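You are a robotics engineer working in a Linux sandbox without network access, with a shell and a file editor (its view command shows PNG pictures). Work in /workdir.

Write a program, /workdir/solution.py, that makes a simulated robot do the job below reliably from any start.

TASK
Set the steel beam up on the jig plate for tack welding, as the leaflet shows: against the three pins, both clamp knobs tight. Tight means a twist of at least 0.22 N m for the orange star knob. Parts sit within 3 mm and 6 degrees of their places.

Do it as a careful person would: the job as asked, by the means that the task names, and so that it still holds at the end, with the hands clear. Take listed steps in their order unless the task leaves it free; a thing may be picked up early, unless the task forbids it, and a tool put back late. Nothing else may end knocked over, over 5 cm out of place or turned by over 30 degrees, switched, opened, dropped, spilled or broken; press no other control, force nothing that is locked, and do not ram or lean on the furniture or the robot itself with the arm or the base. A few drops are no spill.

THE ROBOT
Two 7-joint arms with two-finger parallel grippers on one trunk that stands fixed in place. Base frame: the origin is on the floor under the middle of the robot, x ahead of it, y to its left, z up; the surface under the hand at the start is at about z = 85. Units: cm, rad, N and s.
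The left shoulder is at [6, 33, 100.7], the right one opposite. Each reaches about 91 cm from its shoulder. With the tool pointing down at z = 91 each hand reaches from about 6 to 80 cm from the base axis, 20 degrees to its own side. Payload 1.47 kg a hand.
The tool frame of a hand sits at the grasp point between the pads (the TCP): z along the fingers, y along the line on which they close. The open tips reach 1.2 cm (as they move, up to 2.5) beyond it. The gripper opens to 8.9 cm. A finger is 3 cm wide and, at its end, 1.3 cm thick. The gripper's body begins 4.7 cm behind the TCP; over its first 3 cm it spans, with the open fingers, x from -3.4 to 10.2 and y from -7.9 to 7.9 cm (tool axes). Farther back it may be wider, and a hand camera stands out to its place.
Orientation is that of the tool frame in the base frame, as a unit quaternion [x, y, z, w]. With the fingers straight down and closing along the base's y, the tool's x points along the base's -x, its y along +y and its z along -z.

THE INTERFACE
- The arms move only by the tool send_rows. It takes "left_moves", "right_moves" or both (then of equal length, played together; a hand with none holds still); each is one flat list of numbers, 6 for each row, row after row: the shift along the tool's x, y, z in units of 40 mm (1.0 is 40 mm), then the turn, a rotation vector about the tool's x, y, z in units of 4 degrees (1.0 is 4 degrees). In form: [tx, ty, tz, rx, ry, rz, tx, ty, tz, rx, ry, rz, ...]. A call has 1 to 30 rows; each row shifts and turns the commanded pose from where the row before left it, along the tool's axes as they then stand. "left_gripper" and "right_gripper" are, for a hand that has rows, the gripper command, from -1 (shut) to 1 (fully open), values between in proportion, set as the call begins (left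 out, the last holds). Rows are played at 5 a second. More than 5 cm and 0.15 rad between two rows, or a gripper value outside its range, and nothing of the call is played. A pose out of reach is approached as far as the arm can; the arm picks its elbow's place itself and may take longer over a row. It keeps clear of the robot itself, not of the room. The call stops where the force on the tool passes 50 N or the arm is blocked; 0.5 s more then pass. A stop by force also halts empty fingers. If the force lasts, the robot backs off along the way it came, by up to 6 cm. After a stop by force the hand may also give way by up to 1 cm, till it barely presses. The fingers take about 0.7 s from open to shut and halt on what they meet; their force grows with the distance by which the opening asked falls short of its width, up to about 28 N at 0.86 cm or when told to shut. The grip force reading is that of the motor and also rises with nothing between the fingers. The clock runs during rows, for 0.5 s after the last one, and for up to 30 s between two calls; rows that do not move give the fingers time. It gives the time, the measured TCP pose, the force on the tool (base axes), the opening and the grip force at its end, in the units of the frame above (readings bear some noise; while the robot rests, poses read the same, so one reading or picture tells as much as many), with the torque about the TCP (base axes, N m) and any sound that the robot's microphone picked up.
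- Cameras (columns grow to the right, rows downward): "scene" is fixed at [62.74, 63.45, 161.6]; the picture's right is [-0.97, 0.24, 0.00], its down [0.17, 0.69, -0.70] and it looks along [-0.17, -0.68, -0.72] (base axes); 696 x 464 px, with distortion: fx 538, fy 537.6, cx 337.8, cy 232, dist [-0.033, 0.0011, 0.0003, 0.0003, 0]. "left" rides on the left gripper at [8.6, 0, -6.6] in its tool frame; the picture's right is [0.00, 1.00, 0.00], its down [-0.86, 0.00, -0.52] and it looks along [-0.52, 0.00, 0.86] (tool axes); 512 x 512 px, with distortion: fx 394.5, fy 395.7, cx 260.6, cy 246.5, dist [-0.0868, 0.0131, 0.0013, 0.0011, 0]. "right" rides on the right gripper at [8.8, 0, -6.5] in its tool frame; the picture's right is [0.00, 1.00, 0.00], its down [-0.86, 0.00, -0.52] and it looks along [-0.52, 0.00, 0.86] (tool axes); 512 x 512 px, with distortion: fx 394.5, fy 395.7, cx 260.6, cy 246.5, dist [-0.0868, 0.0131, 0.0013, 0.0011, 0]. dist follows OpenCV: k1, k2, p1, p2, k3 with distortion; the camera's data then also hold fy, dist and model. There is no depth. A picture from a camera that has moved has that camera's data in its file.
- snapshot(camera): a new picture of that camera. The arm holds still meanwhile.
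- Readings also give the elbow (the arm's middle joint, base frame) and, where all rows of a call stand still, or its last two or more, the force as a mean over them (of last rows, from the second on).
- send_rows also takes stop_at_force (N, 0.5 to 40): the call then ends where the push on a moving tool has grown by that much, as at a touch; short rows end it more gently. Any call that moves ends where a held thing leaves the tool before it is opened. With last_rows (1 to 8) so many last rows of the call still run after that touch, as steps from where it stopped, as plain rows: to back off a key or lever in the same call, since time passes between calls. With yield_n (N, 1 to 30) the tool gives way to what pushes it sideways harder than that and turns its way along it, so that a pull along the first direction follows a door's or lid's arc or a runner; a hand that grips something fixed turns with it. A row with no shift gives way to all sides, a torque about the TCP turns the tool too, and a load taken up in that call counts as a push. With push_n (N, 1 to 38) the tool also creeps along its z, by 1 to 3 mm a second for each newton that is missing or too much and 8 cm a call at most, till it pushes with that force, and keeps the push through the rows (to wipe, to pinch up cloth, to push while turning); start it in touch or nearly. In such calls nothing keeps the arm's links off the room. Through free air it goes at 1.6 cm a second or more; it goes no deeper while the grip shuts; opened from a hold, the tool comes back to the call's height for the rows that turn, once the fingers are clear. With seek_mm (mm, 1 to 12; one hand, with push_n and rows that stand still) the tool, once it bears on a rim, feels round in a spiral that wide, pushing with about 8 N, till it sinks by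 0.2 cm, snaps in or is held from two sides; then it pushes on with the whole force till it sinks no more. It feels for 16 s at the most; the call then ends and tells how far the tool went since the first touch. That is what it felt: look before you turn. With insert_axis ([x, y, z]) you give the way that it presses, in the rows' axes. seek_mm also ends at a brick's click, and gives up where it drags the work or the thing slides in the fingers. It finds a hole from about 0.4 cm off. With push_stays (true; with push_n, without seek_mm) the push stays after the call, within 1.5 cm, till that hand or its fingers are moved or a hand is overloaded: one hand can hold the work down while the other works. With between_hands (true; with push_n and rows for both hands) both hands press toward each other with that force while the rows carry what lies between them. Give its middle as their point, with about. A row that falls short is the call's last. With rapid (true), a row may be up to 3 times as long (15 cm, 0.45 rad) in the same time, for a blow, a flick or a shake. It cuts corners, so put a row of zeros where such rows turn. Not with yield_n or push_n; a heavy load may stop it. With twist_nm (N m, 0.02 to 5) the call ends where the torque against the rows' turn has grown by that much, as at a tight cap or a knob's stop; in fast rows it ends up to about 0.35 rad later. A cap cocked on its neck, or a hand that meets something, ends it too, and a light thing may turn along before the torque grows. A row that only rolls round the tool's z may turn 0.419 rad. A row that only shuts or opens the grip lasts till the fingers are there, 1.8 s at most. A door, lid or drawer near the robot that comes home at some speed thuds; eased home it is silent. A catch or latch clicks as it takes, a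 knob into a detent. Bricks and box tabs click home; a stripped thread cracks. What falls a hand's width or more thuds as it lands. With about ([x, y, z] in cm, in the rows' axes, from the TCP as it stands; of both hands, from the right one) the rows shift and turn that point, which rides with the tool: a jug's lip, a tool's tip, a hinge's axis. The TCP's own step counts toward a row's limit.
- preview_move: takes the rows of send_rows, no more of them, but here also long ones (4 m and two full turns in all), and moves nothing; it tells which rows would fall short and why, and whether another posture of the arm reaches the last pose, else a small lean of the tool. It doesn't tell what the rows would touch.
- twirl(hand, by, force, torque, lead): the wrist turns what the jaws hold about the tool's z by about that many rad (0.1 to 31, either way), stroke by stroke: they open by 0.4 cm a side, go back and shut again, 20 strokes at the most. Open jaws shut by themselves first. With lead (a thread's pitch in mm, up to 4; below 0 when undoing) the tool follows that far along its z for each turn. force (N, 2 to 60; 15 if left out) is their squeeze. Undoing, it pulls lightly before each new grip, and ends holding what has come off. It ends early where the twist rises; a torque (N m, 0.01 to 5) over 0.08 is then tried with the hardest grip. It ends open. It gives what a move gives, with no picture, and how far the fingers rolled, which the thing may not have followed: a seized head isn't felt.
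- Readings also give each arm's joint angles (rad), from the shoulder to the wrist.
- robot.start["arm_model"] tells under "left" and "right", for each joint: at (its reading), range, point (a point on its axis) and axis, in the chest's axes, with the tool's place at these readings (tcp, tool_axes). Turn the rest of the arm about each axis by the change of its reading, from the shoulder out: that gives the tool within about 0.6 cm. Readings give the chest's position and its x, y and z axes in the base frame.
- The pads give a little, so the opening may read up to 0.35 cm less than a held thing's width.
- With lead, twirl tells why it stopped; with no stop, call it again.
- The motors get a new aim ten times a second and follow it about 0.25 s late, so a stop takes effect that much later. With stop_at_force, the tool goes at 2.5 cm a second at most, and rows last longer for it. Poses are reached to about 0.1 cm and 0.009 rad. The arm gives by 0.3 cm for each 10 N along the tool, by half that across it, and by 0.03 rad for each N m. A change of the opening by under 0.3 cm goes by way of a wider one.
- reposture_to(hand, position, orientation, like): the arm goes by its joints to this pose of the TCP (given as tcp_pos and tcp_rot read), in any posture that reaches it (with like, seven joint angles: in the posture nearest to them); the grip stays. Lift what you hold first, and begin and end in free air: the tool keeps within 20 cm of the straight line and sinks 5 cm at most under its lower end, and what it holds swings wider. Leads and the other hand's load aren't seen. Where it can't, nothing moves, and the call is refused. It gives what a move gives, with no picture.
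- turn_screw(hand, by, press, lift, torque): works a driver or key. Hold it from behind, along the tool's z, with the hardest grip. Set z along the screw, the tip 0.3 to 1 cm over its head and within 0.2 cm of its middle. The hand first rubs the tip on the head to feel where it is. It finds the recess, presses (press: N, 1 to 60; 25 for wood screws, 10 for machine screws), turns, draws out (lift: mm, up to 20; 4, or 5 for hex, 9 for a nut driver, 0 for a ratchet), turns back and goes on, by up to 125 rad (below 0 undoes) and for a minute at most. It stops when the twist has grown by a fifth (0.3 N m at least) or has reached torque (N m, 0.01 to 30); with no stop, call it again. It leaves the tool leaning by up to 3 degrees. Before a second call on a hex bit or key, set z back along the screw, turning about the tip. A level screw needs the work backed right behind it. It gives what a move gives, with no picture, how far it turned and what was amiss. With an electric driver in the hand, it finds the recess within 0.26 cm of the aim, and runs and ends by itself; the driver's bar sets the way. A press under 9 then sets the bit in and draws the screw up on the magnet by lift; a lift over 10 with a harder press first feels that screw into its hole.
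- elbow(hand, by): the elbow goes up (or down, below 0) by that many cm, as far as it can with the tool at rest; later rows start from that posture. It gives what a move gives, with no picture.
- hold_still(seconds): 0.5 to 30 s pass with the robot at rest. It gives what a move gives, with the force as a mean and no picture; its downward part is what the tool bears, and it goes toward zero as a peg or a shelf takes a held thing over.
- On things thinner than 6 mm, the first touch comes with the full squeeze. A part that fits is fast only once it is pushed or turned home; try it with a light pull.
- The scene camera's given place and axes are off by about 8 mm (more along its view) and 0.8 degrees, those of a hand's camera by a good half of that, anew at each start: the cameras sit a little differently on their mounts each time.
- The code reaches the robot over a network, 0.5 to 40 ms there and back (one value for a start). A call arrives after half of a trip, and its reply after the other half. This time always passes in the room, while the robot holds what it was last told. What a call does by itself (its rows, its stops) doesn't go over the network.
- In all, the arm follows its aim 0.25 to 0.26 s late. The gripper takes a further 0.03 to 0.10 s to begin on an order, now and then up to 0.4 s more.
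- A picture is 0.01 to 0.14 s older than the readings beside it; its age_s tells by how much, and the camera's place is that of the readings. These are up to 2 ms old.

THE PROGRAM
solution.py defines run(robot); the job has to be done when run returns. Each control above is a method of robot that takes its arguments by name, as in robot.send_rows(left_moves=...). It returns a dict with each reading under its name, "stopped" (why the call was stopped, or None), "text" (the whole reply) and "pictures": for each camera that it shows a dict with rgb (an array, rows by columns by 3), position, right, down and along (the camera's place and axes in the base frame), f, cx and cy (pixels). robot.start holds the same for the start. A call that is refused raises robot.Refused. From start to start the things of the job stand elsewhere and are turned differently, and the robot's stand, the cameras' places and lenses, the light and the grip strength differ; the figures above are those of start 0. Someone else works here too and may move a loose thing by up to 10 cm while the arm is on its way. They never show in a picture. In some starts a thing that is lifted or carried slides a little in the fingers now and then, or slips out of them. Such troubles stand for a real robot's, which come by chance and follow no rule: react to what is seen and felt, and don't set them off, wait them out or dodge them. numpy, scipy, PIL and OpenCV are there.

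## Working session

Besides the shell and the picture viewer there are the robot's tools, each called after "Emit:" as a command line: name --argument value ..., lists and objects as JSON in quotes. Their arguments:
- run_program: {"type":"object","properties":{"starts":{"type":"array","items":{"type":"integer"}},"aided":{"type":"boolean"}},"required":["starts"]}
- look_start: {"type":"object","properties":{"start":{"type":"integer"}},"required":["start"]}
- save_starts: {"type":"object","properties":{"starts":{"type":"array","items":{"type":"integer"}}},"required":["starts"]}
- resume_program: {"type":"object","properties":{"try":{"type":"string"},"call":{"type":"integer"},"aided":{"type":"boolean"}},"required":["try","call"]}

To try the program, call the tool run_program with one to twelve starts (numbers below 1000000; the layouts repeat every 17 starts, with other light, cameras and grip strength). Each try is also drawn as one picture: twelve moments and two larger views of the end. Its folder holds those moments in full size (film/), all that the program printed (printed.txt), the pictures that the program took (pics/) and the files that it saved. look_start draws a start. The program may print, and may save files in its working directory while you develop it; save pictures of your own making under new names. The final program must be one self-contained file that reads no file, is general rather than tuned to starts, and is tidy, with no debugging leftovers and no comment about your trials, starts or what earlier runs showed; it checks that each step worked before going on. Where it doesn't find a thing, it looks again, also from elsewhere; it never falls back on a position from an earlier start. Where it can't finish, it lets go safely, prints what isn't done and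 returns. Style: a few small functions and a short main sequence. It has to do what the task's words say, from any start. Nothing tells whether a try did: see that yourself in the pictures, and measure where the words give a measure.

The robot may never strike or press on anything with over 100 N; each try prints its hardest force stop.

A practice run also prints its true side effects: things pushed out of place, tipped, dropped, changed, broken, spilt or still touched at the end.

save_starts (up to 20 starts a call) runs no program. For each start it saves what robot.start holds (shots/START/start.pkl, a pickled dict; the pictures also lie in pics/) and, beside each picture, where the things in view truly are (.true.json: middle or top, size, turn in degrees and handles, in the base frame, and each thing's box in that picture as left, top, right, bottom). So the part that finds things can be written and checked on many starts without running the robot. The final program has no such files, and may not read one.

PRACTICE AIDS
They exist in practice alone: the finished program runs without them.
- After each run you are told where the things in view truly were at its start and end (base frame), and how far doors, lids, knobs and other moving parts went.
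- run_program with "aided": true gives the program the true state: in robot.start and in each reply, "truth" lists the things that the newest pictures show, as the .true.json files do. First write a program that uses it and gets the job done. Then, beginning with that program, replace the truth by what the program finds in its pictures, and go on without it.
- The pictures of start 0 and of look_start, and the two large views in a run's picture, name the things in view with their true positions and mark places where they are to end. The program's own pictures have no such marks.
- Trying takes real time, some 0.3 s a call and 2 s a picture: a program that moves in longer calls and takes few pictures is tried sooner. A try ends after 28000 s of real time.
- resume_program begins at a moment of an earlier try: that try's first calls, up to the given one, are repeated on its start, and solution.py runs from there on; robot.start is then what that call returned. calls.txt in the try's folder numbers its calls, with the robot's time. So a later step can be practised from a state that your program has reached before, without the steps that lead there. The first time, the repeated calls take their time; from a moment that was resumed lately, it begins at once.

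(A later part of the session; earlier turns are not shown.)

Emit:
run_program --starts '[51,52,53,54,57,58,61,62,63,64,65,66]'

```text
start 51: the program ran to its end; ended at 898 s after 289 calls; force stops 0; side effects: none; picture: runs/022_start51/film.png
truly, at the start (base frame, cm): jig plate middle [67.2, 10.6, 87.8], turned -135.0 degrees; black locating pin middle [45.3, 5.0, 87.8], turned -135.0 degrees; black locating pin middle [41.3, 1.0, 87.8], turned -135.0 degrees; black locating pin middle [37.3, -3.0, 87.8], turned -135.0 degrees; wide flange middle [55.9, -15.5, 88.2], turned -135.0 degrees; notched web middle [51.1, -10.7, 88.2], turned -135.0 degrees; blued gusset middle [46.0, -24.7, 87.6], turned -45.0 degrees; blued gusset middle [42.4, -28.3, 87.6], turned -45.0 degrees; narrow flange middle [47.6, -7.3, 88.2], turned -135.0 degrees; silver heel post middle [49.1, 1.1, 87.7], turned -135.0 degrees; gold clamp strap middle [37.9, -16.6, 88.2], turned -135.0 degrees; silver heel post middle [67.4, -8.2, 87.1], turned 63.0 degrees; gold clamp strap middle [34.3, -20.2, 88.2], turned -135.0 degrees; orange star knob middle [38.5, -9.4, 88.3], turned -109.0 degrees; orange star knob middle [27.6, -13.1, 88.3], turned -135.0 degrees; jig parts board middle [44.2, -12.4, 86.7], turned -135.0 degrees
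truly, at the end (base frame, cm): jig plate middle [67.2, 10.6, 87.8], turned -135.0 degrees; black locating pin middle [76.0, 8.8, 87.7], turned -59.0 degrees; black locating pin middle [69.0, 1.8, 87.7], turned -121.0 degrees; black locating pin middle [76.0, 15.9, 87.7], turned -76.0 degrees; wide flange middle [69.7, 8.2, 87.2], turned -135.0 degrees; notched web middle [69.7, 8.2, 89.7], turned -135.0 degrees; blued gusset middle [74.9, 13.5, 89.7], turned -45.0 degrees; blued gusset middle [64.5, 3.0, 89.7], turned -45.0 degrees; narrow flange middle [69.7, 8.2, 92.2], turned -135.0 degrees; silver heel post middle [65.4, 19.4, 87.6], turned -107.0 degrees; gold clamp strap middle [68.3, 16.6, 88.7], turned -135.0 degrees; silver heel post middle [58.3, 12.4, 87.6], turned 81.0 degrees; gold clamp strap middle [61.1, 9.5, 88.7], turned -135.0 degrees; orange star knob middle [68.9, 15.9, 91.2], turned 73.0 degrees; orange star knob middle [61.9, 8.9, 91.2], turned 73.0 degrees
truly, parts that move: teaching monitor turns from -8 (shut) to 3 (open) degrees: 0 at the start, 0 to 0 on the way, 0 at the end
The beam is set up against the pins and both knobs are tight.
end t 898.30 calls 289 real 1913.17 cpu 151.92

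start 52: the program ran to its end; ended at 819 s after 284 calls; force stops 0; side effects: none; picture: runs/022_start52/film.png
truly, at the start (base frame, cm): jig plate middle [69.1, 24.7, 87.8], turned 106.0 degrees; black locating pin middle [48.8, 15.6, 87.8], turned -135.0 degrees; black locating pin middle [44.8, 11.6, 87.8], turned -135.0 degrees; black locating pin middle [40.9, 7.6, 87.8], turned -135.0 degrees; wide flange middle [59.4, -4.9, 88.2], turned -135.0 degrees; notched web middle [54.6, -0.1, 88.2], turned -135.0 degrees; blued gusset middle [49.5, -14.1, 87.6], turned -45.0 degrees; blued gusset middle [46.0, -17.7, 87.6], turned -45.0 degrees; narrow flange middle [51.1, 3.3, 88.2], turned -135.0 degrees; silver heel post middle [52.7, 11.7, 87.7], turned -135.0 degrees; gold clamp strap middle [41.4, -6.0, 88.2], turned -135.0 degrees; silver heel post middle [48.7, 7.7, 87.7], turned -135.0 degrees; gold clamp strap middle [37.9, -9.6, 88.2], turned -135.0 degrees; orange star knob middle [35.9, 2.3, 88.3], turned -135.0 degrees; orange star knob middle [32.5, -2.5, 88.3], turned -167.0 degrees; jig parts board middle [47.7, -1.8, 86.7], turned -135.0 degrees
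truly, at the end (base frame, cm): jig plate middle [69.1, 24.7, 87.8], turned 106.0 degrees; black locating pin middle [63.2, 17.8, 87.7], turned -131.0 degrees; black locating pin middle [60.5, 27.4, 87.7], turned -119.0 degrees; black locating pin middle [69.4, 14.4, 87.7], turned -122.0 degrees; wide flange middle [65.8, 23.7, 87.2], turned -74.0 degrees; notched web middle [65.8, 23.6, 89.7], turned -74.0 degrees; blued gusset middle [67.8, 16.5, 89.7], turned 16.0 degrees; blued gusset middle [63.7, 30.8, 89.7], turned 14.0 degrees; narrow flange middle [65.7, 23.7, 92.2], turned -75.0 degrees; silver heel post middle [77.7, 22.0, 87.6], turned -118.0 degrees; gold clamp strap middle [73.7, 20.8, 88.7], turned 106.0 degrees; silver heel post middle [74.9, 31.6, 87.6], turned -103.0 degrees; gold clamp strap middle [71.0, 30.5, 88.7], turned 106.0 degrees; orange star knob middle [72.9, 20.6, 91.2], turned 133.0 degrees; orange star knob middle [70.1, 30.2, 91.2], turned 26.0 degrees
truly, parts that move: teaching monitor turns from -8 (shut) to 3 (open) degrees: 0 at the start, 0 to 0 on the way, 0 at the end
Trying again: the wide flange slipped from the fingers.
The beam is set up against the pins and both knobs are tight.
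end t 819.40 calls 284 real 1746.61 cpu 113.76

start 53: the program ran to its end; ended at 1061 s after 432 calls; force stops 6, the hardest at 56 N; side effects: none; picture: runs/022_start53/film.png
truly, at the start (base frame, cm): jig plate middle [77.8, 21.2, 87.8], turned -135.0 degrees; black locating pin middle [55.9, 15.6, 87.8], turned -135.0 degrees; black locating pin middle [51.9, 11.6, 87.8], turned -135.0 degrees; black locating pin middle [47.9, 7.6, 87.8], turned -135.0 degrees; wide flange middle [66.5, -4.9, 88.2], turned -135.0 degrees; notched web middle [61.7, -0.1, 88.2], turned -135.0 degrees; blued gusset middle [56.6, -14.1, 87.6], turned -45.0 degrees; blued gusset middle [53.0, -17.7, 87.6], turned -45.0 degrees; narrow flange middle [58.2, 3.3, 88.2], turned -135.0 degrees; silver heel post middle [59.8, 11.7, 87.7], turned -135.0 degrees; gold clamp strap middle [48.5, -6.0, 88.2], turned -135.0 degrees; silver heel post middle [55.8, 7.7, 87.7], turned -135.0 degrees; gold clamp strap middle [44.9, -9.6, 88.2], turned -135.0 degrees; orange star knob middle [44.5, 4.1, 88.3], turned -135.0 degrees; orange star knob middle [38.2, -2.5, 88.3], turned -135.0 degrees; jig parts board middle [54.8, -1.8, 86.7], turned -135.0 degrees
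truly, at the end (base frame, cm): jig plate middle [75.0, 24.5, 87.8], turned -125.0 degrees; black locating pin middle [84.0, 24.3, 87.7], turned -50.0 degrees; black locating pin middle [78.3, 16.0, 87.7], turned -126.0 degrees; black locating pin middle [82.8, 31.2, 87.7], turned -124.0 degrees; wide flange middle [77.9, 22.5, 87.2], turned -125.0 degrees; notched web middle [77.9, 22.5, 89.7], turned -125.0 degrees; blued gusset middle [82.1, 28.6, 89.7], turned -35.0 degrees; blued gusset middle [73.7, 16.5, 89.7], turned -35.0 degrees; narrow flange middle [77.9, 22.5, 92.2], turned -125.0 degrees; silver heel post middle [71.7, 32.8, 87.6], turned -110.0 degrees; gold clamp strap middle [75.0, 30.5, 88.7], turned -125.0 degrees; silver heel post middle [66.0, 24.7, 87.6], turned -109.0 degrees; gold clamp strap middle [69.2, 22.4, 88.7], turned -125.0 degrees; orange star knob middle [75.8, 30.0, 91.2], turned 165.0 degrees; orange star knob middle [70.1, 21.8, 91.2], turned 35.0 degrees
truly, parts that move: teaching monitor turns from -8 (shut) to 3 (open) degrees: 0 at the start, 0 to 0 on the way, 0 at the end
The beam is set up against the pins and both knobs are tight.
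end t 1061.00 calls 432 real 2175.93 cpu 154.82

start 54: the program ran to its end; ended at 784 s after 269 calls; force stops 0; side effects: none; picture: runs/022_start54/film.png
truly, at the start (base frame, cm): jig plate middle [73.7, 21.3, 87.8], turned -113.0 degrees; black locating pin middle [48.8, 15.6, 87.8], turned -135.0 degrees; black locating pin middle [44.8, 11.6, 87.8], turned -135.0 degrees; black locating pin middle [40.9, 7.6, 87.8], turned -135.0 degrees; wide flange middle [59.4, -4.9, 88.2], turned -135.0 degrees; notched web middle [54.6, -0.1, 88.2], turned -135.0 degrees; blued gusset middle [49.5, -14.1, 87.6], turned -45.0 degrees; blued gusset middle [46.0, -17.7, 87.6], turned -45.0 degrees; narrow flange middle [51.1, 3.3, 88.2], turned -135.0 degrees; silver heel post middle [52.7, 11.7, 87.7], turned -135.0 degrees; gold clamp strap middle [41.4, -6.0, 88.2], turned -135.0 degrees; silver heel post middle [48.7, 7.7, 87.7], turned -135.0 degrees; gold clamp strap middle [37.9, -9.6, 88.2], turned -135.0 degrees; orange star knob middle [35.9, 2.3, 88.3], turned -135.0 degrees; orange star knob middle [31.1, -2.5, 88.3], turned -135.0 degrees; jig parts board middle [47.7, -1.8, 86.7], turned -135.0 degrees
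truly, at the end (base frame, cm): jig plate middle [72.5, 23.1, 87.8], turned -119.0 degrees; black locating pin middle [81.5, 23.7, 87.7], turned -60.0 degrees; black locating pin middle [76.6, 15.0, 87.7], turned -122.0 degrees; black locating pin middle [79.6, 30.6, 87.7], turned -104.0 degrees; wide flange middle [75.5, 21.4, 87.2], turned -119.0 degrees; notched web middle [75.6, 21.5, 89.7], turned -119.0 degrees; blued gusset middle [79.2, 27.9, 89.7], turned -29.0 degrees; blued gusset middle [71.9, 15.0, 89.7], turned -29.0 degrees; narrow flange middle [75.6, 21.5, 92.2], turned -119.0 degrees; silver heel post middle [68.4, 31.1, 87.6], turned -119.0 degrees; gold clamp strap middle [72.0, 29.2, 88.7], turned -119.0 degrees; silver heel post middle [63.5, 22.4, 87.6], turned -118.0 degrees; gold clamp strap middle [66.9, 20.4, 88.7], turned -119.0 degrees; orange star knob middle [72.7, 28.7, 91.2], turned 89.0 degrees; orange star knob middle [67.8, 19.9, 91.2], turned 68.0 degrees
truly, parts that move: teaching monitor turns from -8 (shut) to 3 (open) degrees: 0 at the start, 0 to 0 on the way, 0 at the end
The beam is set up against the pins and both knobs are tight.
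end t 783.70 calls 269 real 1664.68 cpu 85.89

start 57: the program ran to its end; ended at 1121 s after 369 calls; force stops 0; side effects: none; picture: runs/022_start57/film.png
truly, at the start (base frame, cm): jig plate middle [73.9, 14.1, 87.8], turned 59.0 degrees; black locating pin middle [52.3, 5.0, 87.8], turned -135.0 degrees; black locating pin middle [48.4, 1.0, 87.8], turned -135.0 degrees; black locating pin middle [44.4, -3.0, 87.8], turned -135.0 degrees; wide flange middle [62.9, -15.5, 88.2], turned -135.0 degrees; notched web middle [58.1, -10.7, 88.2], turned -135.0 degrees; blued gusset middle [53.0, -24.7, 87.6], turned -45.0 degrees; blued gusset middle [49.5, -28.3, 87.6], turned -45.0 degrees; narrow flange middle [54.7, -7.3, 88.2], turned -135.0 degrees; silver heel post middle [56.2, 1.1, 87.7], turned -135.0 degrees; gold clamp strap middle [44.9, -16.6, 88.2], turned -135.0 degrees; silver heel post middle [52.3, -2.9, 87.7], turned -135.0 degrees; gold clamp strap middle [41.4, -20.2, 88.2], turned -135.0 degrees; orange star knob middle [39.7, -6.8, 88.3], turned 27.0 degrees; orange star knob middle [32.8, -14.1, 88.3], turned 172.0 degrees; jig parts board middle [51.3, -12.4, 86.7], turned -135.0 degrees
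truly, at the end (base frame, cm): jig plate middle [67.8, 16.7, 87.8], turned 53.0 degrees; black locating pin middle [58.8, 17.2, 87.7], turned -138.0 degrees; black locating pin middle [64.7, 25.2, 87.7], turned -115.0 degrees; black locating pin middle [59.8, 10.1, 87.7], turned -101.0 degrees; wide flange middle [65.0, 18.7, 87.2], turned -127.0 degrees; notched web middle [64.9, 18.7, 89.7], turned -127.0 degrees; blued gusset middle [60.5, 12.8, 89.7], turned -38.0 degrees; blued gusset middle [69.4, 24.7, 89.7], turned -36.0 degrees; narrow flange middle [64.9, 18.7, 92.2], turned -127.0 degrees; silver heel post middle [70.8, 8.2, 87.6], turned -128.0 degrees; gold clamp strap middle [67.5, 10.6, 88.7], turned 53.0 degrees; silver heel post middle [76.8, 16.2, 87.6], turned -97.0 degrees; gold clamp strap middle [73.5, 18.6, 88.7], turned 54.0 degrees; orange star knob middle [66.8, 11.2, 91.2], turned -172.0 degrees; orange star knob middle [72.8, 19.2, 91.2], turned 17.0 degrees
truly, parts that move: teaching monitor turns from -8 (shut) to 3 (open) degrees: 0 at the start, 0 to 0 on the way, 0 at the end
Trying again: the star knob cannot be set in as it is held.
Trying again: the star knob slipped from the fingers.
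The beam is set up against the pins and both knobs are tight.
end t 1120.50 calls 369 real 2260.43 cpu 220.88

start 58: the program ran to its end; ended at 865 s after 283 calls; force stops 0; side effects: none; picture: runs/022_start58/film.png
truly, at the start (base frame, cm): jig plate middle [72.3, 33.9, 87.8], turned 39.0 degrees; black locating pin middle [52.3, 26.2, 87.8], turned -135.0 degrees; black locating pin middle [48.4, 22.2, 87.8], turned -135.0 degrees; black locating pin middle [44.4, 18.2, 87.8], turned -135.0 degrees; wide flange middle [62.9, 5.7, 88.2], turned -135.0 degrees; notched web middle [58.1, 10.5, 88.2], turned -135.0 degrees; blued gusset middle [53.0, -3.5, 87.6], turned -45.0 degrees; blued gusset middle [49.5, -7.1, 87.6], turned -45.0 degrees; narrow flange middle [54.7, 13.9, 88.2], turned -135.0 degrees; silver heel post middle [56.2, 22.3, 87.7], turned -135.0 degrees; gold clamp strap middle [44.9, 4.6, 88.2], turned -135.0 degrees; silver heel post middle [52.3, 18.3, 87.7], turned -135.0 degrees; gold clamp strap middle [39.4, 0.6, 87.8], turned 41.0 degrees; orange star knob middle [39.5, 12.9, 88.3], turned -135.0 degrees; orange star knob middle [34.6, 8.1, 88.3], turned -135.0 degrees; jig parts board middle [51.3, 8.8, 86.7], turned -135.0 degrees
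truly, at the end (base frame, cm): jig plate middle [69.9, 36.6, 87.8], turned 47.0 degrees; black locating pin middle [60.9, 38.1, 87.7], turned -121.0 degrees; black locating pin middle [67.7, 45.4, 87.7], turned -100.0 degrees; wide flange middle [67.2, 38.9, 87.2], turned -133.0 degrees; notched web middle [67.2, 38.9, 89.7], turned -133.0 degrees; blued gusset middle [62.2, 33.5, 89.7], turned -44.0 degrees; blued gusset middle [72.2, 44.4, 89.7], turned -43.0 degrees; narrow flange middle [67.2, 38.9, 92.2], turned -132.0 degrees; silver heel post middle [72.0, 27.9, 87.6], turned -130.0 degrees; gold clamp strap middle [69.1, 30.7, 88.7], turned 47.0 degrees; silver heel post middle [78.8, 35.2, 87.6], turned -72.0 degrees; gold clamp strap middle [75.8, 38.0, 88.7], turned 48.0 degrees; orange star knob middle [68.3, 31.3, 91.2], turned 84.0 degrees; orange star knob middle [75.1, 38.6, 91.2], turned 46.0 degrees
truly, parts that move: teaching monitor turns from -8 (shut) to 3 (open) degrees: 0 at the start, 0 to 0 on the way, 0 at the end
The beam is set up against the pins and both knobs are tight.
end t 865.00 calls 283 real 1881.49 cpu 137.30

start 61: the program ran to its end; ended at 2908 s after 942 calls; force stops 0; side effects: none; picture: runs/022_start61/film.png
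truly, at the start (base frame, cm): jig plate middle [74.2, 17.7, 87.8], turned -135.0 degrees; black locating pin middle [52.3, 12.0, 87.8], turned -135.0 degrees; black locating pin middle [48.4, 8.1, 87.8], turned -135.0 degrees; black locating pin middle [44.4, 4.1, 87.8], turned -135.0 degrees; wide flange middle [62.9, -8.5, 88.2], turned -135.0 degrees; notched web middle [58.1, -3.7, 88.2], turned -135.0 degrees; blued gusset middle [53.0, -17.7, 87.6], turned -45.0 degrees; blued gusset middle [49.5, -21.2, 87.6], turned -45.0 degrees; narrow flange middle [54.7, -0.2, 88.2], turned -135.0 degrees; silver heel post middle [56.2, 8.1, 87.7], turned -135.0 degrees; gold clamp strap middle [44.9, -9.6, 88.2], turned -135.0 degrees; silver heel post middle [52.3, 4.2, 87.7], turned -135.0 degrees; gold clamp strap middle [41.4, -13.1, 88.2], turned -135.0 degrees; orange star knob middle [39.5, -1.3, 88.3], turned -135.0 degrees; orange star knob middle [32.8, -5.9, 88.3], turned -126.0 degrees; jig parts board middle [51.3, -5.3, 86.7], turned -135.0 degrees
truly, at the end (base frame, cm): jig plate middle [72.9, 18.9, 87.8], turned -131.0 degrees; black locating pin middle [81.9, 17.8, 87.7], turned -74.0 degrees; black locating pin middle [75.4, 10.2, 87.7], turned -119.0 degrees; black locating pin middle [81.4, 24.9, 87.7], turned 58.0 degrees; wide flange middle [75.6, 16.6, 87.2], turned -131.0 degrees; notched web middle [75.6, 16.6, 89.7], turned -131.0 degrees; blued gusset middle [80.4, 22.2, 89.7], turned -41.0 degrees; blued gusset middle [70.7, 11.0, 89.7], turned -41.0 degrees; narrow flange middle [54.7, -0.2, 88.2], turned -135.0 degrees; silver heel post middle [70.5, 27.6, 87.6], turned -116.0 degrees; gold clamp strap middle [73.5, 24.9, 88.7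], turned -131.0 degrees; silver heel post middle [64.0, 20.0, 87.6], turned -116.0 degrees; gold clamp strap middle [67.1, 17.4, 88.7], turned -131.0 degrees; orange star knob middle [74.3, 24.3, 91.2], turned 27.0 degrees; orange star knob middle [56.4, 8.0, 87.7], turned -58.0 degrees; jig parts board middle [51.3, -5.3, 86.7], turned -135.0 degrees
truly, parts that move: teaching monitor turns from -8 (shut) to 3 (open) degrees: 0 at the start, 0 to 0 on the way, 0 at the end
Trying again: the locating pin does not sit in its place.
Trying again: the locating pin does not come free.
Trying again: the star knob is not where it was.
Trying again: the star knob slipped from the fingers.
Trying again: the star knob is not where it was.
Trying again: not to be seen: star knob.
Trying again: not to be seen: star knob.
end t 2907.50 calls 942 real 5000.41 cpu 1349.20

start 62: the program ran to its end; ended at 40 s after 19 calls; force stops 0; side effects: none; picture: runs/022_start62/film.png
truly, at the start (base frame, cm): jig plate middle [63.6, 14.2, 87.8], turned -46.0 degrees; black locating pin middle [45.3, 5.0, 87.8], turned -135.0 degrees; black locating pin middle [41.3, 1.0, 87.8], turned -135.0 degrees; black locating pin middle [37.3, -3.0, 87.8], turned -135.0 degrees; wide flange middle [55.9, -15.5, 88.2], turned -135.0 degrees; notched web middle [51.1, -10.7, 88.2], turned -135.0 degrees; blued gusset middle [46.0, -24.7, 87.6], turned -45.0 degrees; blued gusset middle [42.4, -28.3, 87.6], turned -45.0 degrees; narrow flange middle [47.6, -7.3, 88.2], turned -135.0 degrees; silver heel post middle [70.9, -2.7, 87.1], turned -51.0 degrees; gold clamp strap middle [37.9, -16.6, 88.2], turned -135.0 degrees; silver heel post middle [45.2, -2.9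, 87.7], turned -135.0 degrees; gold clamp strap middle [34.3, -20.2, 88.2], turned -135.0 degrees; orange star knob middle [39.5, -7.3, 88.3], turned -151.0 degrees; orange star knob middle [29.4, -10.5, 88.3], turned 174.0 degrees; jig parts board middle [44.2, -12.4, 86.7], turned -135.0 degrees
truly, at the end (base frame, cm): jig plate middle [63.6, 14.2, 87.8], turned -46.0 degrees; black locating pin middle [45.3, 5.0, 87.8], turned -135.0 degrees; black locating pin middle [41.3, 1.0, 87.8], turned -135.0 degrees; black locating pin middle [37.3, -3.0, 87.8], turned -135.0 degrees; wide flange middle [55.9, -15.5, 88.2], turned -135.0 degrees; notched web middle [51.1, -10.7, 88.2], turned -135.0 degrees; blued gusset middle [46.0, -24.7, 87.6], turned -45.0 degrees; blued gusset middle [42.4, -28.3, 87.6], turned -45.0 degrees; narrow flange middle [47.6, -7.3, 88.2], turned -135.0 degrees; silver heel post middle [70.9, -2.7, 87.1], turned -51.0 degrees; gold clamp strap middle [37.9, -16.6, 88.2], turned -135.0 degrees; silver heel post middle [45.2, -2.9, 87.7], turned -135.0 degrees; gold clamp strap middle [34.3, -20.2, 88.2], turned -135.0 degrees; orange star knob middle [39.5, -7.3, 88.3], turned -151.0 degrees; orange star knob middle [29.4, -10.5, 88.3], turned 174.0 degrees; jig parts board middle [44.2, -12.4, 86.7], turned -135.0 degrees
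Looking again: the jig plate is not to be seen.
end t 40.00 calls 19 real 109.53 cpu 17.10

start 63: the program ran to its end; ended at 2682 s after 894 calls; force stops 0; side effects: none; picture: runs/022_start63/film.png
truly, at the start (base frame, cm): jig plate middle [66.7, 26.4, 87.8], turned -137.0 degrees; black locating pin middle [48.8, 15.6, 87.8], turned -135.0 degrees; black locating pin middle [44.8, 11.6, 87.8], turned -135.0 degrees; black locating pin middle [40.9, 7.6, 87.8], turned -135.0 degrees; wide flange middle [59.4, -4.9, 88.2], turned -135.0 degrees; notched web middle [54.6, -0.1, 88.2], turned -135.0 degrees; blued gusset middle [49.5, -14.1, 87.6], turned -45.0 degrees; blued gusset middle [46.0, -17.7, 87.6], turned -45.0 degrees; narrow flange middle [51.1, 3.3, 88.2], turned -135.0 degrees; silver heel post middle [52.7, 11.7, 87.7], turned -135.0 degrees; gold clamp strap middle [41.4, -6.0, 88.2], turned -135.0 degrees; silver heel post middle [80.0, 14.5, 87.1], turned 130.0 degrees; gold clamp strap middle [37.9, -9.6, 88.2], turned -135.0 degrees; orange star knob middle [35.9, 2.3, 88.3], turned -135.0 degrees; orange star knob middle [30.3, -3.7, 88.3], turned -136.0 degrees; jig parts board middle [47.7, -1.8, 86.7], turned -135.0 degrees
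truly, at the end (base frame, cm): jig plate middle [67.4, 24.4, 87.8], turned 165.0 degrees; black locating pin middle [70.3, 15.8, 87.7], turned 176.0 degrees; black locating pin middle [60.6, 18.4, 87.7], turned 176.0 degrees; black locating pin middle [76.4, 19.3, 87.7], turned -139.0 degrees; wide flange middle [66.6, 21.9, 87.2], turned 156.0 degrees; notched web middle [66.7, 21.8, 89.7], turned 155.0 degrees; blued gusset middle [73.4, 18.7, 89.7], turned -115.0 degrees; blued gusset middle [60.0, 24.9, 89.7], turned -115.0 degrees; narrow flange middle [51.1, 3.3, 88.2], turned -135.0 degrees; silver heel post middle [52.7, 11.7, 87.7], turned -135.0 degrees; gold clamp strap middle [41.4, -6.0, 88.2], turned -135.0 degrees; silver heel post middle [81.0, 10.8, 86.1], turned -133.0 degrees; gold clamp strap middle [37.9, -9.6, 88.2], turned -135.0 degrees; orange star knob middle [35.9, 2.3, 88.3], turned -135.0 degrees; orange star knob middle [30.3, -3.7, 88.3], turned -136.0 degrees
truly, parts that move: teaching monitor turns from -8 (shut) to 3 (open) degrees: 0 at the start, 0 to 0 on the way, 0 at the end
Trying again: the gusset cannot be set in as it is held.
end t 2682.40 calls 894 real 5030.65 cpu 1710.86

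start 64: the program ran to its end; ended at 882 s after 288 calls; force stops 0; side effects: none; picture: runs/022_start64/film.png
truly, at the start (base frame, cm): jig plate middle [66.5, 31.9, 87.8], turned 132.0 degrees; black locating pin middle [48.8, 22.6, 87.8], turned -135.0 degrees; black locating pin middle [44.8, 18.7, 87.8], turned -135.0 degrees; black locating pin middle [40.9, 14.7, 87.8], turned -135.0 degrees; wide flange middle [59.4, 2.1, 88.2], turned -135.0 degrees; notched web middle [54.6, 6.9, 88.2], turned -135.0 degrees; blued gusset middle [49.5, -7.1, 87.6], turned -45.0 degrees; blued gusset middle [46.0, -10.6, 87.6], turned -45.0 degrees; narrow flange middle [51.1, 10.4, 88.2], turned -135.0 degrees; silver heel post middle [69.6, 11.9, 87.1], turned -85.0 degrees; gold clamp strap middle [41.4, 1.0, 88.2], turned -135.0 degrees; silver heel post middle [64.1, 14.4, 87.1], turned 147.0 degrees; gold clamp strap middle [37.9, -2.5, 88.2], turned -135.0 degrees; orange star knob middle [35.9, 9.3, 88.3], turned -135.0 degrees; orange star knob middle [31.1, 4.5, 88.3], turned -135.0 degrees; jig parts board middle [47.7, 5.3, 86.7], turned -135.0 degrees
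truly, at the end (base frame, cm): jig plate middle [66.5, 31.9, 87.8], turned 132.0 degrees; black locating pin middle [64.4, 23.1, 87.7], turned -149.0 degrees; black locating pin middle [57.6, 30.5, 87.7], turned -126.0 degrees; black locating pin middle [71.5, 22.8, 87.7], turned -125.0 degrees; wide flange middle [64.0, 29.5, 87.2], turned 132.0 degrees; notched web middle [64.0, 29.4, 89.7], turned -47.0 degrees; blued gusset middle [69.1, 24.0, 89.7], turned 43.0 degrees; blued gusset middle [59.0, 34.9, 89.7], turned 43.0 degrees; narrow flange middle [64.0, 29.4, 92.2], turned -47.0 degrees; silver heel post middle [68.7, 40.7, 87.6], turned -65.0 degrees; gold clamp strap middle [72.5, 30.6, 88.7], turned 133.0 degrees; silver heel post middle [75.4, 33.3, 87.6], turned -141.0 degrees; gold clamp strap middle [65.7, 38.0, 88.7], turned 133.0 degrees; orange star knob middle [71.8, 29.9, 91.2], turned -39.0 degrees; orange star knob middle [65.0, 37.3, 91.2], turned -150.0 degrees
truly, parts that move: teaching monitor turns from -8 (shut) to 3 (open) degrees: 0 at the start, 0 to 0 on the way, 0 at the end
The beam is set up against the pins and both knobs are tight.
end t 882.30 calls 288 real 1881.01 cpu 123.86

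start 65: the program ran to its end; ended at 1435 s after 534 calls; force stops 0; side effects: none; picture: runs/022_start65/film.png
truly, at the start (base frame, cm): jig plate middle [74.2, 24.8, 87.8], turned -135.0 degrees; black locating pin middle [52.3, 19.1, 87.8], turned -135.0 degrees; black locating pin middle [48.4, 15.1, 87.8], turned -135.0 degrees; black locating pin middle [44.4, 11.2, 87.8], turned -135.0 degrees; wide flange middle [62.9, -1.4, 88.2], turned -135.0 degrees; notched web middle [58.1, 3.4, 88.2], turned -135.0 degrees; blued gusset middle [53.0, -10.6, 87.6], turned -45.0 degrees; blued gusset middle [49.5, -14.1, 87.6], turned -45.0 degrees; narrow flange middle [54.7, 6.9, 88.2], turned -135.0 degrees; silver heel post middle [56.2, 15.2, 87.7], turned -135.0 degrees; gold clamp strap middle [44.9, -2.5, 88.2], turned -135.0 degrees; silver heel post middle [74.2, 6.2, 87.1], turned -117.0 degrees; gold clamp strap middle [41.4, -6.0, 88.2], turned -135.0 degrees; orange star knob middle [46.2, 6.4, 88.3], turned 115.0 degrees; orange star knob middle [34.8, -0.3, 88.3], turned 163.0 degrees; jig parts board middle [51.3, 1.8, 86.7], turned -135.0 degrees
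truly, at the end (base frame, cm): jig plate middle [73.4, 27.0, 87.8], turned -129.0 degrees; black locating pin middle [82.4, 26.1, 87.7], turned -84.0 degrees; black locating pin middle [76.0, 18.4, 87.7], turned -129.0 degrees; black locating pin middle [81.7, 33.2, 87.7], turned -85.0 degrees; wide flange middle [76.1, 24.9, 87.2], turned -129.0 degrees; notched web middle [76.1, 24.9, 89.7], turned -129.0 degrees; blued gusset middle [80.8, 30.6, 89.7], turned -40.0 degrees; blued gusset middle [71.4, 19.2, 89.7], turned -39.0 degrees; narrow flange middle [76.1, 24.8, 92.2], turned -130.0 degrees; silver heel post middle [70.8, 35.6, 87.6], turned -115.0 degrees; gold clamp strap middle [73.9, 33.1, 88.7], turned -130.0 degrees; silver heel post middle [64.4, 27.9, 87.6], turned -98.0 degrees; gold clamp strap middle [67.6, 25.4, 88.7], turned -129.0 degrees; orange star knob middle [74.6, 32.5, 91.2], turned 80.0 degrees; orange star knob middle [68.3, 24.7, 91.2], turned 23.0 degrees
truly, parts that move: teaching monitor turns from -8 (shut) to 3 (open) degrees: 0 at the start, 0 to 0 on the way, 0 at the end
Trying again: the star knob is not where it was.
Trying again: the star knob does not lie as it should.
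The beam is set up against the pins and both knobs are tight.
end t 1435.00 calls 534 real 3011.33 cpu 410.55

start 66: the program ran to its end; ended at 852 s after 299 calls; force stops 0; side effects: none; picture: runs/022_start66/film.png
truly, at the start (base frame, cm): jig plate middle [70.7, 21.2, 87.8], turned -135.0 degrees; black locating pin middle [48.8, 15.6, 87.8], turned -135.0 degrees; black locating pin middle [44.8, 11.6, 87.8], turned -135.0 degrees; black locating pin middle [40.9, 7.6, 87.8], turned -135.0 degrees; wide flange middle [59.4, -4.9, 88.2], turned -135.0 degrees; notched web middle [54.6, -0.1, 88.2], turned -135.0 degrees; blued gusset middle [49.5, -14.1, 87.6], turned -45.0 degrees; blued gusset middle [46.0, -17.7, 87.6], turned -45.0 degrees; narrow flange middle [51.1, 3.3, 88.2], turned -135.0 degrees; silver heel post middle [52.7, 11.7, 87.7], turned -135.0 degrees; gold clamp strap middle [41.4, -6.0, 88.2], turned -135.0 degrees; silver heel post middle [48.7, 7.7, 87.7], turned -135.0 degrees; gold clamp strap middle [37.9, -9.6, 88.2], turned -135.0 degrees; orange star knob middle [35.9, 2.3, 88.3], turned -135.0 degrees; orange star knob middle [31.1, -2.5, 88.3], turned -135.0 degrees; jig parts board middle [47.7, -1.8, 86.7], turned -135.0 degrees
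truly, at the end (base frame, cm): jig plate middle [70.7, 21.2, 87.8], turned -135.0 degrees; black locating pin middle [79.6, 19.4, 87.7], turned -61.0 degrees; black locating pin middle [72.5, 12.4, 87.7], turned -124.0 degrees; black locating pin middle [79.6, 26.5, 87.7], turned -105.0 degrees; wide flange middle [73.2, 18.8, 87.2], turned -135.0 degrees; notched web middle [73.2, 18.8, 89.7], turned -135.0 degrees; blued gusset middle [78.4, 24.0, 89.7], turned -45.0 degrees; blued gusset middle [68.0, 13.5, 89.7], turned -45.0 degrees; narrow flange middle [73.2, 18.8, 92.2], turned -135.0 degrees; silver heel post middle [68.9, 30.0, 87.6], turned -121.0 degrees; gold clamp strap middle [71.8, 27.1, 88.7], turned -135.0 degrees; silver heel post middle [61.8, 23.0, 87.6], turned -121.0 degrees; gold clamp strap middle [64.6, 20.1, 88.7], turned -135.0 degrees; orange star knob middle [72.5, 26.5, 91.2], turned 86.0 degrees; orange star knob middle [65.4, 19.4, 91.2], turned 70.0 degrees
truly, parts that move: teaching monitor turns from -8 (shut) to 3 (open) degrees: 0 at the start, 0 to 0 on the way, 0 at the end
Trying again: the clamp strap is not where it was.
The beam is set up against the pins and both knobs are tight.
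end t 851.80 calls 299 real 1765.64 cpu 128.56
```

```bash
cd /workdir/dev; echo == 62; ./lg 022_start62; grep '^      #' ../runs/022_start62/log.txt | cut -c1-170 | head -20; echo == 63; ./lg 022_start63 | cut -c1-170 | grep -v '^verify' | head -150
```

```text
== 62
find_big jig plate [63.83 15.42 87.24] -45.23 0.31
find_big jig plate [63.72 15.46 87.29] -45.37 0.32
find_big jig plate [63.72 15.33 87.63] -45.22 0.34
find_big jig plate [63.71 15.41 87.57] -45.27 0.34
find_big jig plate [63.63 15.26 87.55] -45.16 0.34
find_big jig plate [63.7  15.4  87.59] -45.28 0.33
PRINT Looking again: the jig plate is not to be seen.
end t 40.00 calls 19 real 109.53 cpu 17.10
      #1 t4.5 send_rows n19 {} p[25.96, -47.05, 114.69] F[-0.5, 0.3, -0.2] T[-0.01, 0.03, 0.0] w8.88 J[0.3, -0.9, -0.5, 2.1, -0.4, 1.9, -1.6] e123 
      #2 t11.6 send_rows n12 {'left_gripper': 1.0} p[61.16, 9.98, 103.46] F[-0.8, -0.3, 0.4] T[-0.05, 0.0, -0.02] w8.88 J[0.7, 0.5, -0.5, 1.3, 0.2, 1.5, -1.8] e125 
      #3 snapshot left age 0.05
      #4 t14.2 send_rows n4 {'left_gripper': 1.0} p[63.21, 9.75, 103.48] F[0.0, 0.0, 0.3] T[-0.01, 0.02, 0.01] w8.88 J[0.7, 0.6, -0.4, 1.1, 0.2, 1.5, -1.8] e123 
      #5 snapshot left age 0.045
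      #6 t17.0 send_rows n4 {'left_gripper': 1.0} p[60.6, 9.49, 103.57] F[0.3, -0.7, 0.0] T[-0.02, 0.0, 0.0] w8.88 J[0.8, 0.5, -0.5, 1.3, 0.2, 1.4, -1.8] e125 
      #7 snapshot left age 0.046
      #8 t20.4 send_rows n8 {'left_gripper': 1.0} p[55.27, 6.26, 118.8] F[-0.3, 0.2, -0.5] T[0.03, -0.01, 0.01] w8.88 J[0.7, 0.6, -0.4, 0.6, 0.3, 2.0, -1.5] e123 
      #9 snapshot left age 0.03
      #10 t23.8 send_rows n8 {'left_gripper': 1.0} p[61.4, 10.64, 103.57] F[0.9, -0.6, -0.4] T[0.0, -0.01, -0.01] w8.88 J[0.7, 0.5, -0.5, 1.2, 0.2, 1.5, -1.8] e125 
      #11 snapshot left age 0.034
      #12 t28.4 send_rows n14 {'left_gripper': 1.0} p[36.53, -17.02, 118.74] F[0.0, -0.3, -0.2] T[0.0, -0.02, 0.01] w8.88 J[1.2, 0.5, -0.3, 0.7, 0.1, 1.8, -1.5] e124 
      #13 snapshot left age 0.055
      #14 t32.9 send_rows n14 {'left_gripper': 1.0} p[63.07, 12.12, 103.39] F[-0.2, -0.2, 0.7] T[0.01, 0.0, 0.0] w8.88 J[0.7, 0.5, -0.5, 1.2, 0.2, 1.5, -1.8] e124 
      #15 snapshot left age 0.029
      #16 t36.4 send_rows n9 {'left_gripper': 1.0} p[55.74, 25.64, 118.96] F[0.4, 0.2, 0.0] T[-0.03, -0.03, 0.04] w8.88 J[0.6, 0.2, -0.6, 1.1, 0.1, 1.8, -1.5] e128 
      #17 snapshot left age 0.04
      #18 t40.0 send_rows n9 {'left_gripper': 1.0} p[61.09, 10.03, 103.46] F[0.1, 0.6, -0.2] T[-0.01, -0.04, 0.05] w8.88 J[0.7, 0.5, -0.5, 1.3, 0.2, 1.4, -1.8] e125 
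      #19 snapshot left age 0.038
== 63
find_big jig plate [66.61 26.01 87.17] -137.26 0.98
calibrate [66.65 26.37 86.9 ] -137.55 [ 0.1  -0.04  0.41] [-0.77 -0.24  0.43] (0.98 0.94 0.96)
feel 86.89 [0.8 0.2 0.8] [ 63.21  29.99  89.33   0.16   0.   275.28]
calibrate [66.65 26.36 86.89] -136.92 [-0.05  0.01  0.41] [-0.58  0.35 -0.49] (0.98 0.94 0.97 0.97)
find_big parts board [47.76 -1.8  87.02] 45.14 0.90
line -19.90 62.46 -19.60
line 17.80 59.37 17.20
candidates heel post ((0.33 [30.54 -3.56 89.39]) (0.29 [31.87 -2.94 87.21]))
candidates star knob ((0.72 [30.2  -3.83 88.3 ]) (0.71 [30.22 -3.8  88.3 ]))
examine star knob [30.26 -3.76 88.29] tilt 0.00 (0.62 0.61 0.61) True
candidates heel post ((0.78 [79.92 14.46 86.99]) (0.78 [79.95 14.46 86.97]))
examine heel post [79.97 14.45 87.07] tilt 0.00 (0.78 0.77 0.77) True
=== step 0 locating pin call 39 t 131.40 cpu 83.10
plan locating pin left 0.74 width 2.46 final [ 48.67  15.57  90.06  -0.    -0.   262.34] NoneType
take locating pin [0.12 0.02 0.  ] 0.81
gripped [0.05 0.03 0.03] 2.49 [0.5 0.2 0.7] False
load [ 0.05 -0.01 -0.04] [ 0.   -1.11 -0.  ] px 0.67 0.55 0.64
lined up [ 0.02 -0.04  0.24] [0.21 0.3  0.19] False
lower [ 0.04 -0.02 -0.  ] [-1.4  0.6  2.6] False
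confirm locating pin [-0.08 -0.    0.03] [-0.96  1.61  0.  ] 0.74
=== step 1 locating pin call 53 t 156.40 cpu 86.23
plan locating pin left 0.03 width 2.46 final [ 44.71  11.58  90.06  -0.    -0.   254.07] NoneType
take locating pin [0.1  0.04 0.  ] 0.77
gripped [-0.08 -0.04  0.02] 2.46 [ 0.1 -0.6  0. ] False
load [-0.03  0.    0.05] [0.01 1.8  0.  ] px 0.92 0.65 0.75
lined up [ 0.05 -0.03  0.32] [-0.19 -0.37 -0.01] False
lower [0.06 0.02 0.03] [ 0.2  0.1 -0.6] True
confirm locating pin [-0.09  0.01  0.02] [-0.83  1.81  0.  ] 0.82
=== step 2 locating pin call 68 t 179.40 cpu 89.23
plan locating pin left 0.61 width 2.46 final [ 40.76   7.6   90.06  -0.    -0.   246.27] NoneType
take locating pin [0.14 0.06 0.  ] 0.81
gripped [ 0.05 -0.07 -0.06] 2.49 [ 0.1 -0.8  0.5] False
load [-0.03 -0.01  0.06] [0.02 1.91 0.  ] px 1.14 0.59 0.68
lined up [ 0.04 -0.08  0.16] [-0.18 -0.14  0.12] False
lower [0.02 0.02 0.  ] [ 0.3 -0.1  0.1] True
confirm locating pin [-0.03 -0.05  0.01] [-1.36  1.51 -0.  ] 0.86
=== step 3 wide flange call 85 t 205.20 cpu 91.74
plan wide flange left 0.07 width 5.60 final [ 59.32  -4.93  90.09  -0.    -0.   260.6 ] NoneType
take wide flange [ 0.02 -0.01  0.  ] 0.82
gripped [0.07 0.03 0.03] 5.59 [-1.3  0.8  0.3] False
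load [-0.06  0.02  0.13] [-0.03 -1.18  0.15] px 2.11 0.48 0.80
lined up [0.03 0.01 0.29] [0.24 0.34 0.02] False
lower [0.14 0.05 0.01] [ 0.  -0.5 -1.9] True
slide [0.12 3.53 0.09] [-1.9  1.2 -4.2] True
slide [-0.04  3.51  0.17] [-4.8  0.7 -2.6] True
confirm wide flange [ 0.21  0.02 -0.19] [-0.25 -0.79 -0.05] 0.81
=== step 4 web call 103 t 235.20 cpu 95.05
plan web left 0.07 width 0.60 final [ 54.52  -0.14  90.26  -0.    -0.   259.46] NoneType
take web [ 0.05 -0.    0.  ] 0.86
gripped [ 0.03 -0.01 -0.04] 0.59 [ 0.3  0.1 -0.2] False
load [0.04 0.   0.02] [0.03 0.28 0.  ] px 1.46 0.71 0.78
lined up [ 0.03 -0.01  0.58] [ 0.15 -0.06 -0.22] False
lower [-0.04  0.01 -0.03] [-0.2 -0.6 -1.8] True
slide [-0.08  3.54  0.6 ] [-6.4  3.3 -2.6] False
slide [-0.09  3.55  0.6 ] [-15.2   1.7   1.3] False
confirm web [-0.07  0.06 -0.09] [-0.73 -0.32 -0.02] 0.85
=== step 5 gusset call 120 t 265.10 cpu 100.32
plan gusset left 1.07 width 0.60 final [ 49.3  -13.97  91.33  -5.09  -4.81 180.72] NoneType
take gusset [ 0.05 -0.01  0.  ] 0.75
gripped [ 0.06 -0.09 -0.03] 0.61 [ 0.   1.  -0.7] False
load [-0.01  0.05  0.03] [-0.1  -0.19  0.12] px 1.37 0.32 0.58
lined up [-0.03 -0.02  0.26] [-0.28  0.13  0.11] False
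lined up [-0.   -0.05  0.57] [-0.33  0.01 -0.03] False
lower [ 0.1  -0.06 -0.72] [ 0.3 -0.2 -0.3] False
confirm gusset [ 0.01  0.1  -0.02] [ 0.43 -0.42 -0.52] 0.86
=== step 6 gusset call 137 t 293.00 cpu 103.87
plan gusset left 0.85 width 0.60 final [ 45.78 -17.53  91.33  -5.08  -4.82 185.26] NoneType
take gusset [0.04 0.02 0.  ] 0.79
gripped [0.1  0.04 0.02] 0.61 [ 0.7  0.2 -0.5] False
load [-0.77 -0.01 -1.45] [  0.02 -18.59  -0.02] px 33.24 0.47 0.51
PRINT Trying again: the gusset cannot be set in as it is held.
lay down [-3.79  8.68  1.05] [ 56.65  -5.98  92.63  -7.09  -1.4  140.48]
load [ 0.16  0.01 -0.01] [-0.01  1.47  0.03] px 2.46 0.59 0.68
lower [ 0.02 -0.1   0.29] [ 0.  -0.5  0.2] True
relocate jig plate [66.63 26.37 86.89] -136.92 0.93
jig (( pin 0.79) ( pin 0.80) ( pin 0.72) (ange 0.82) (web 0.64) (sset 0.58)) ([0.04 0.05 5.3 ])
relocate parts board [47.67 -1.8  86.99] -134.81 0.95
candidates gusset ((0.67 [56.61 -6.26 89.12]) (0.50 [56.8  -6.23 89.39]))
examine gusset [56.61 -6.24 89.19] tilt 0.00 (0.55 0.61) True
=== step 6 gusset call 176 t 405.30 cpu 156.32
plan gusset left 0.70 width 0.60 final [ 56.61  -6.24  92.76  -0.    -0.   141.06] NoneType
take gusset [ 0.04 -0.03  0.  ] 0.85
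gripped [-0.03  0.01  0.07] 0.56 [ 0.  -0.4  0. ] False
load [-0.24  0.01 -0.21] [-0.02 -0.47  0.05] px 9.21 0.60 0.59
lined up [-0.01 -0.05  0.24] [-0.01 -0.14  0.12] False
lined up [0.02 0.04 0.28] [ 0.04 -0.04  0.23] False
lower [ 0.08 -0.01  0.57] [-0.6 -0.1  1. ] True
push {} [63.84 18.78 89.9 ] [-5.1 -1.   9.4]
lower [ 0.12 -0.04  0.52] [-0.2 -0.7 -0.2] True
lower [-0.16 -0.04  0.52] [ 0.   1.2 -0.3] True
lower [ 0.24 -0.2   0.5 ] [-2.4 -2.4  0.1] True
lower [ 0.13 -0.03  0.51] [-2.7 -1.8  0. ] True
lower [0.03 0.43 0.53] [ 0.9  0.7 -0.4] True
lower [-0.02 -0.09  0.52] [-0.3  0.9 -0.4] True
lower [ 0.1  -0.2   0.51] [-0.4 -1.3  0.2] True
lower [ 0.16 -0.13  0.54] [-1.4 -0.5 -0.6] True
lower [-0.31  0.35 -0.38] [ 0.3 -0.4 -0.9] False
confirm gusset [ 0.1   0.09 -0.02] [ 1.02 -0.5   0.67] 0.84
relocate jig plate [66.64 26.39 86.89] -136.94 0.91
jig (( pin 0.80) ( pin 0.83) ( pin 0.74) (ange 0.82) (web 0.61) (sset 0.55) (sset 0.68)) ([-0.01  0.02  5.3 ])
beam off [ 0.04 -0.06  0.  ] -1.13
take web [0.01 0.03 0.  ] 0.80
gripped [-0.02 -0.01 -0.  ] 0.60 [-0.9  0.2 -0.8] False
slide [0.63 3.26 0.61] [-1.4  3.  -0.5] True
slide [0.6  3.32 0.64] [-2.4  3.   1.1] True
relocate jig plate [66.51 26.28 86.89] -136.83 0.16
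relocate jig plate [68.1  26.12 86.89] 168.63 0.87
jig (( pin 0.32) ( pin 0.89) ( pin 0.86) (ange 0.64) (web 0.10) (sset 0.25) (sset 0.09)) ([-0.48  1.18  5.3 ])
candidates web ((0.43 [67.33 24.39 90.84]) (0.42 [66.39 23.62 91.08]))
examine web [66.52 23.83 91.03] tilt 30.36 (0.42) True
candidates gusset ((0.62 [84.16 11.58 86.62]) (0.55 [83.12 11.28 87.1 ]))
examine gusset [83.62 11.23 87.9 ] tilt 88.64 (0.23) False
examine gusset [82.64 10.89 85.91] tilt 70.85 (0.17) True
examine gusset [83.26 12.28 87.79] tilt 78.71 (0.20) True
examine gusset [82.94 13.2  88.25] tilt 59.86 (0.14) True
candidates web ((0.50 [66.75 23.96 91.01]) (0.48 [78.57  6.6  88.87]))
examine web [66.87 24.01 90.9 ] tilt 21.29 (0.52) True
examine web [78.54  6.49 88.89] tilt 148.68 (0.34) False
examine web [82.18  4.52 85.89] tilt 90.00 (0.37 0.37 0.37) True
candidates gusset ((0.44 [77.56  5.38 87.06]) (0.41 [57.97 14.78 87.85]))
examine gusset [77.5   5.62 87.32] tilt 108.45 (0.21) False
examine gusset [57.67 14.87 87.31] tilt 69.08 (0.13) True
candidates web ((0.59 [67.36 24.49 90.83]) (0.53 [73.41  8.07 89.41]))
examine web [67.3  24.42 90.86] tilt 10.09 (0.59 0.26) True
candidates gusset ((0.38 [64.69  6.73 87.94]) (0.38 [57.57 14.29 88.33]))
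pull ((-5 -2.50) [-0.87 -4.92  0.  ]) expect [67.05 22.29 86.89] 157.29
pulled [2.1 4.6 0.2] [-0.38 -1.51  0.14] [ 73.13  26.09  91.19   2.48  -0.73 178.54]
relocate jig plate [68.02 25.62 86.89] 167.45 0.92
jig (( pin 0.61) ( pin 0.91) ( pin 0.76) (ange 0.85)) ()
candidates heel post ((0.72 [80.97 10.81 86.09]) (0.72 [80.97 10.81 86.09]))
examine heel post [80.96 10.82 86.08] tilt 103.25 (0.75) True
candidates web ((0.42 [75.77  4.98 88.43]) (0.42 [76.    3.68 89.25]))
examine web [76.38  5.19 87.17] tilt 133.00 (0.20) True
examine web [76.37  3.78 89.26] tilt 158.33 (0.38) False
examine web [77.47  3.35 89.03] tilt 173.87 (0.43 0.34) False
candidates gusset ((0.52 [75.98  2.94 88.28]) (0.45 [63.34  8.57 88.41]))
examine gusset [76.18  3.71 87.93] tilt 49.19 (0.32) True
examine gusset [62.69  8.02 88.52] tilt 74.32 (0.17) True
examine gusset [63.46  6.82 86.74] tilt 115.64 (0.14) True
examine gusset [82.46  8.66 88.77] tilt 92.13 (0.37) True
candidates web ((0.44 [50.65 27.25 87.84]) (0.43 [67.64 23.07 91.06]))
examine web [50.87 28.41 87.29] tilt 152.39 (0.36) True
examine web [66.97 23.62 90.98] tilt 159.17 (0.43) True
examine web [66.22 23.27 91.15] tilt 39.81 (0.35) True
candidates gusset ((0.40 [51.79 28.62 86.48]) (0.40 [51.85 28.1  87.13]))
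candidates web ((0.54 [75.28  2.76 88.27]) (0.51 [79.66  7.23 88.93]))
examine web [75.89  3.36 87.62] tilt 160.63 (0.40) True
examine web [79.53  7.11 88.83] tilt 154.46 (0.38) True
examine web [77.53  5.01 89.02] tilt 157.78 (0.42) True
candidates gusset ((0.56 [82.25  9.64 88.6 ]) (0.56 [81.4   8.65 88.36]))
```

```bash
cd /workdir/dev; ./lg 022_start63 '^beam off' '^candidates web' 240 | head -50; cat ../runs/022_start63/printed.txt | head -c 1500
```

```text
beam off [ 0.04 -0.06  0.  ] -1.13
travel 6 103.57
#226 t478.6 n7 {'g': -0.59} p[69.36, 23.89, 97.75] F[1.0, -0.9, -0.3] T[-0.04, -0.02, -0.02] w1.85 e120 
follow web [0.01 0.03 0.  ] 0.18 0.80
take web [0.01 0.03 0.  ] 0.80
#228 t482.1 n12 {'stop_at_force': 8} p[68.92, 24.08, 91.94] F[-0.3, -0.3, -1.1] T[0.01, 0.02, -0.03] w1.85 e120 
#229 t482.8 n1 {} p[69.02, 23.95, 91.76] F[0.1, 0.4, -0.6] T[-0.02, -0.01, 0.02] w1.85 e120 
#230 t483.7 n1 {'g': -1.0} p[69.04, 23.94, 91.74] F[-0.9, 0.2, -0.8] T[0.01, -0.04, -0.05] w0.60 e120 
gripped [-0.02 -0.01 -0.  ] 0.60 [-0.9  0.2 -0.8] False
#231 t488.1 n25 {'stop_at_force': 20} p[68.39, 23.67, 91.74] F[-3.3, -3.8, 1.8] T[-0.14, 0.06, 1.46] w3.96 e122 stopped in row 19 (left hand): touch
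#232 t488.9 n1 {} p[68.39, 23.67, 91.74] F[-3.0, -3.7, 0.1] T[-0.16, -0.04, 1.47] w3.96 e122 
#233 t490.4 n8 {'stop_at_force': 10} p[68.42, 23.62, 91.77] F[-1.4, 3.0, -0.5] T[0.11, -0.03, 1.31] w3.69 e121 stopped in row 5 (left hand): touch
slide [0.63 3.26 0.61] [-1.4  3.  -0.5] True
#234 t492.3 n13 {'stop_at_force': 10} p[68.49, 23.6, 91.8] F[-2.4, 3.0, 1.1] T[0.11, -0.01, 1.2] w3.50 e121 stopped in row 7 (left hand): touch
slide [0.6  3.32 0.64] [-2.4  3.   1.1] True
#235 t493.0 n1 {'g': -0.59} p[68.5, 23.59, 91.8] F[-1.2, 3.3, 0.7] T[0.07, -0.03, 1.17] w3.50 e121 
#236 t494.7 n5 {} p[68.62, 23.32, 96.57] F[-0.2, -0.7, -0.4] T[0.0, -0.04, -0.01] w1.69 e122 stopped in row 5 (left hand): the held thing left the tool; the commanded pose is now the measured one
travel 4 103.48
#237 t497.4 n5 {'g': 1.0} p[67.89, 21.25, 103.58] F[-0.4, -0.6, 0.4] T[0.01, 0.0, 0.01] w8.90 e122 
travel 21 103.58
#239 t503.2 n22 {'g': 1.0} p[68.97, 31.27, 103.33] F[0.3, 0.1, 0.0] T[0.01, 0.01, 0.02] w8.90 e121 
relocate jig plate [66.51 26.28 86.89] -136.83 0.16
relocate jig plate [68.1  26.12 86.89] 168.63 0.87
follow wide flange [0.14 0.18 0.  ] -2.10 0.15
follow wide flange [0.01 1.27 0.  ] -11.89 0.64
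jig (( pin 0.32) ( pin 0.89) ( pin 0.86) (ange 0.64) (web 0.10) (sset 0.25) (sset 0.09)) ([-0.48  1.18  5.3 ])
verify heel post 1 0.79
verify narrow flange 1 0.66
verify clamp strap 0 0.00
verify clamp strap 0 0.00
verify star knob 1 0.43
verify star knob 0 0.00
verify heel post 1 0.15
travel 9 105.16
#241 t508.5 n10 {'g': 1.0} p[65.03, 29.02, 105.05] F[-0.3, 0.4, 0.7] T[0.01, -0.04, 0.02] w8.90 e124 
travel 13 105.44
#243 t512.6 n14 {'g': 1.0} p[72.31, 26.07, 105.48] F[-0.2, 0.2, 0.6] T[0.01, 0.0, 0.02] w8.90 e116 
travel 13 105.48
#245 t516.5 n14 {'g': 1.0} p[70.74, 17.95, 105.56] F[-0.7, 0.7, 0.0] T[0.01, 0.02, -0.01] w8.90 e118 
travel 13 105.56
#247 t520.5 n14 {'g': 1.0} p[63.14, 17.49, 105.0] F[0.1, -1.0, -0.7] T[0.02, 0.02, 0.02] w8.90 e125 
candidates web ((0.43 [67.33 24.39 90.84]) (0.42 [66.39 23.62 91.08]))
Trying again: the gusset cannot be set in as it is held.
end t 2682.40 calls 894 real 5030.65 cpu 1710.86
```

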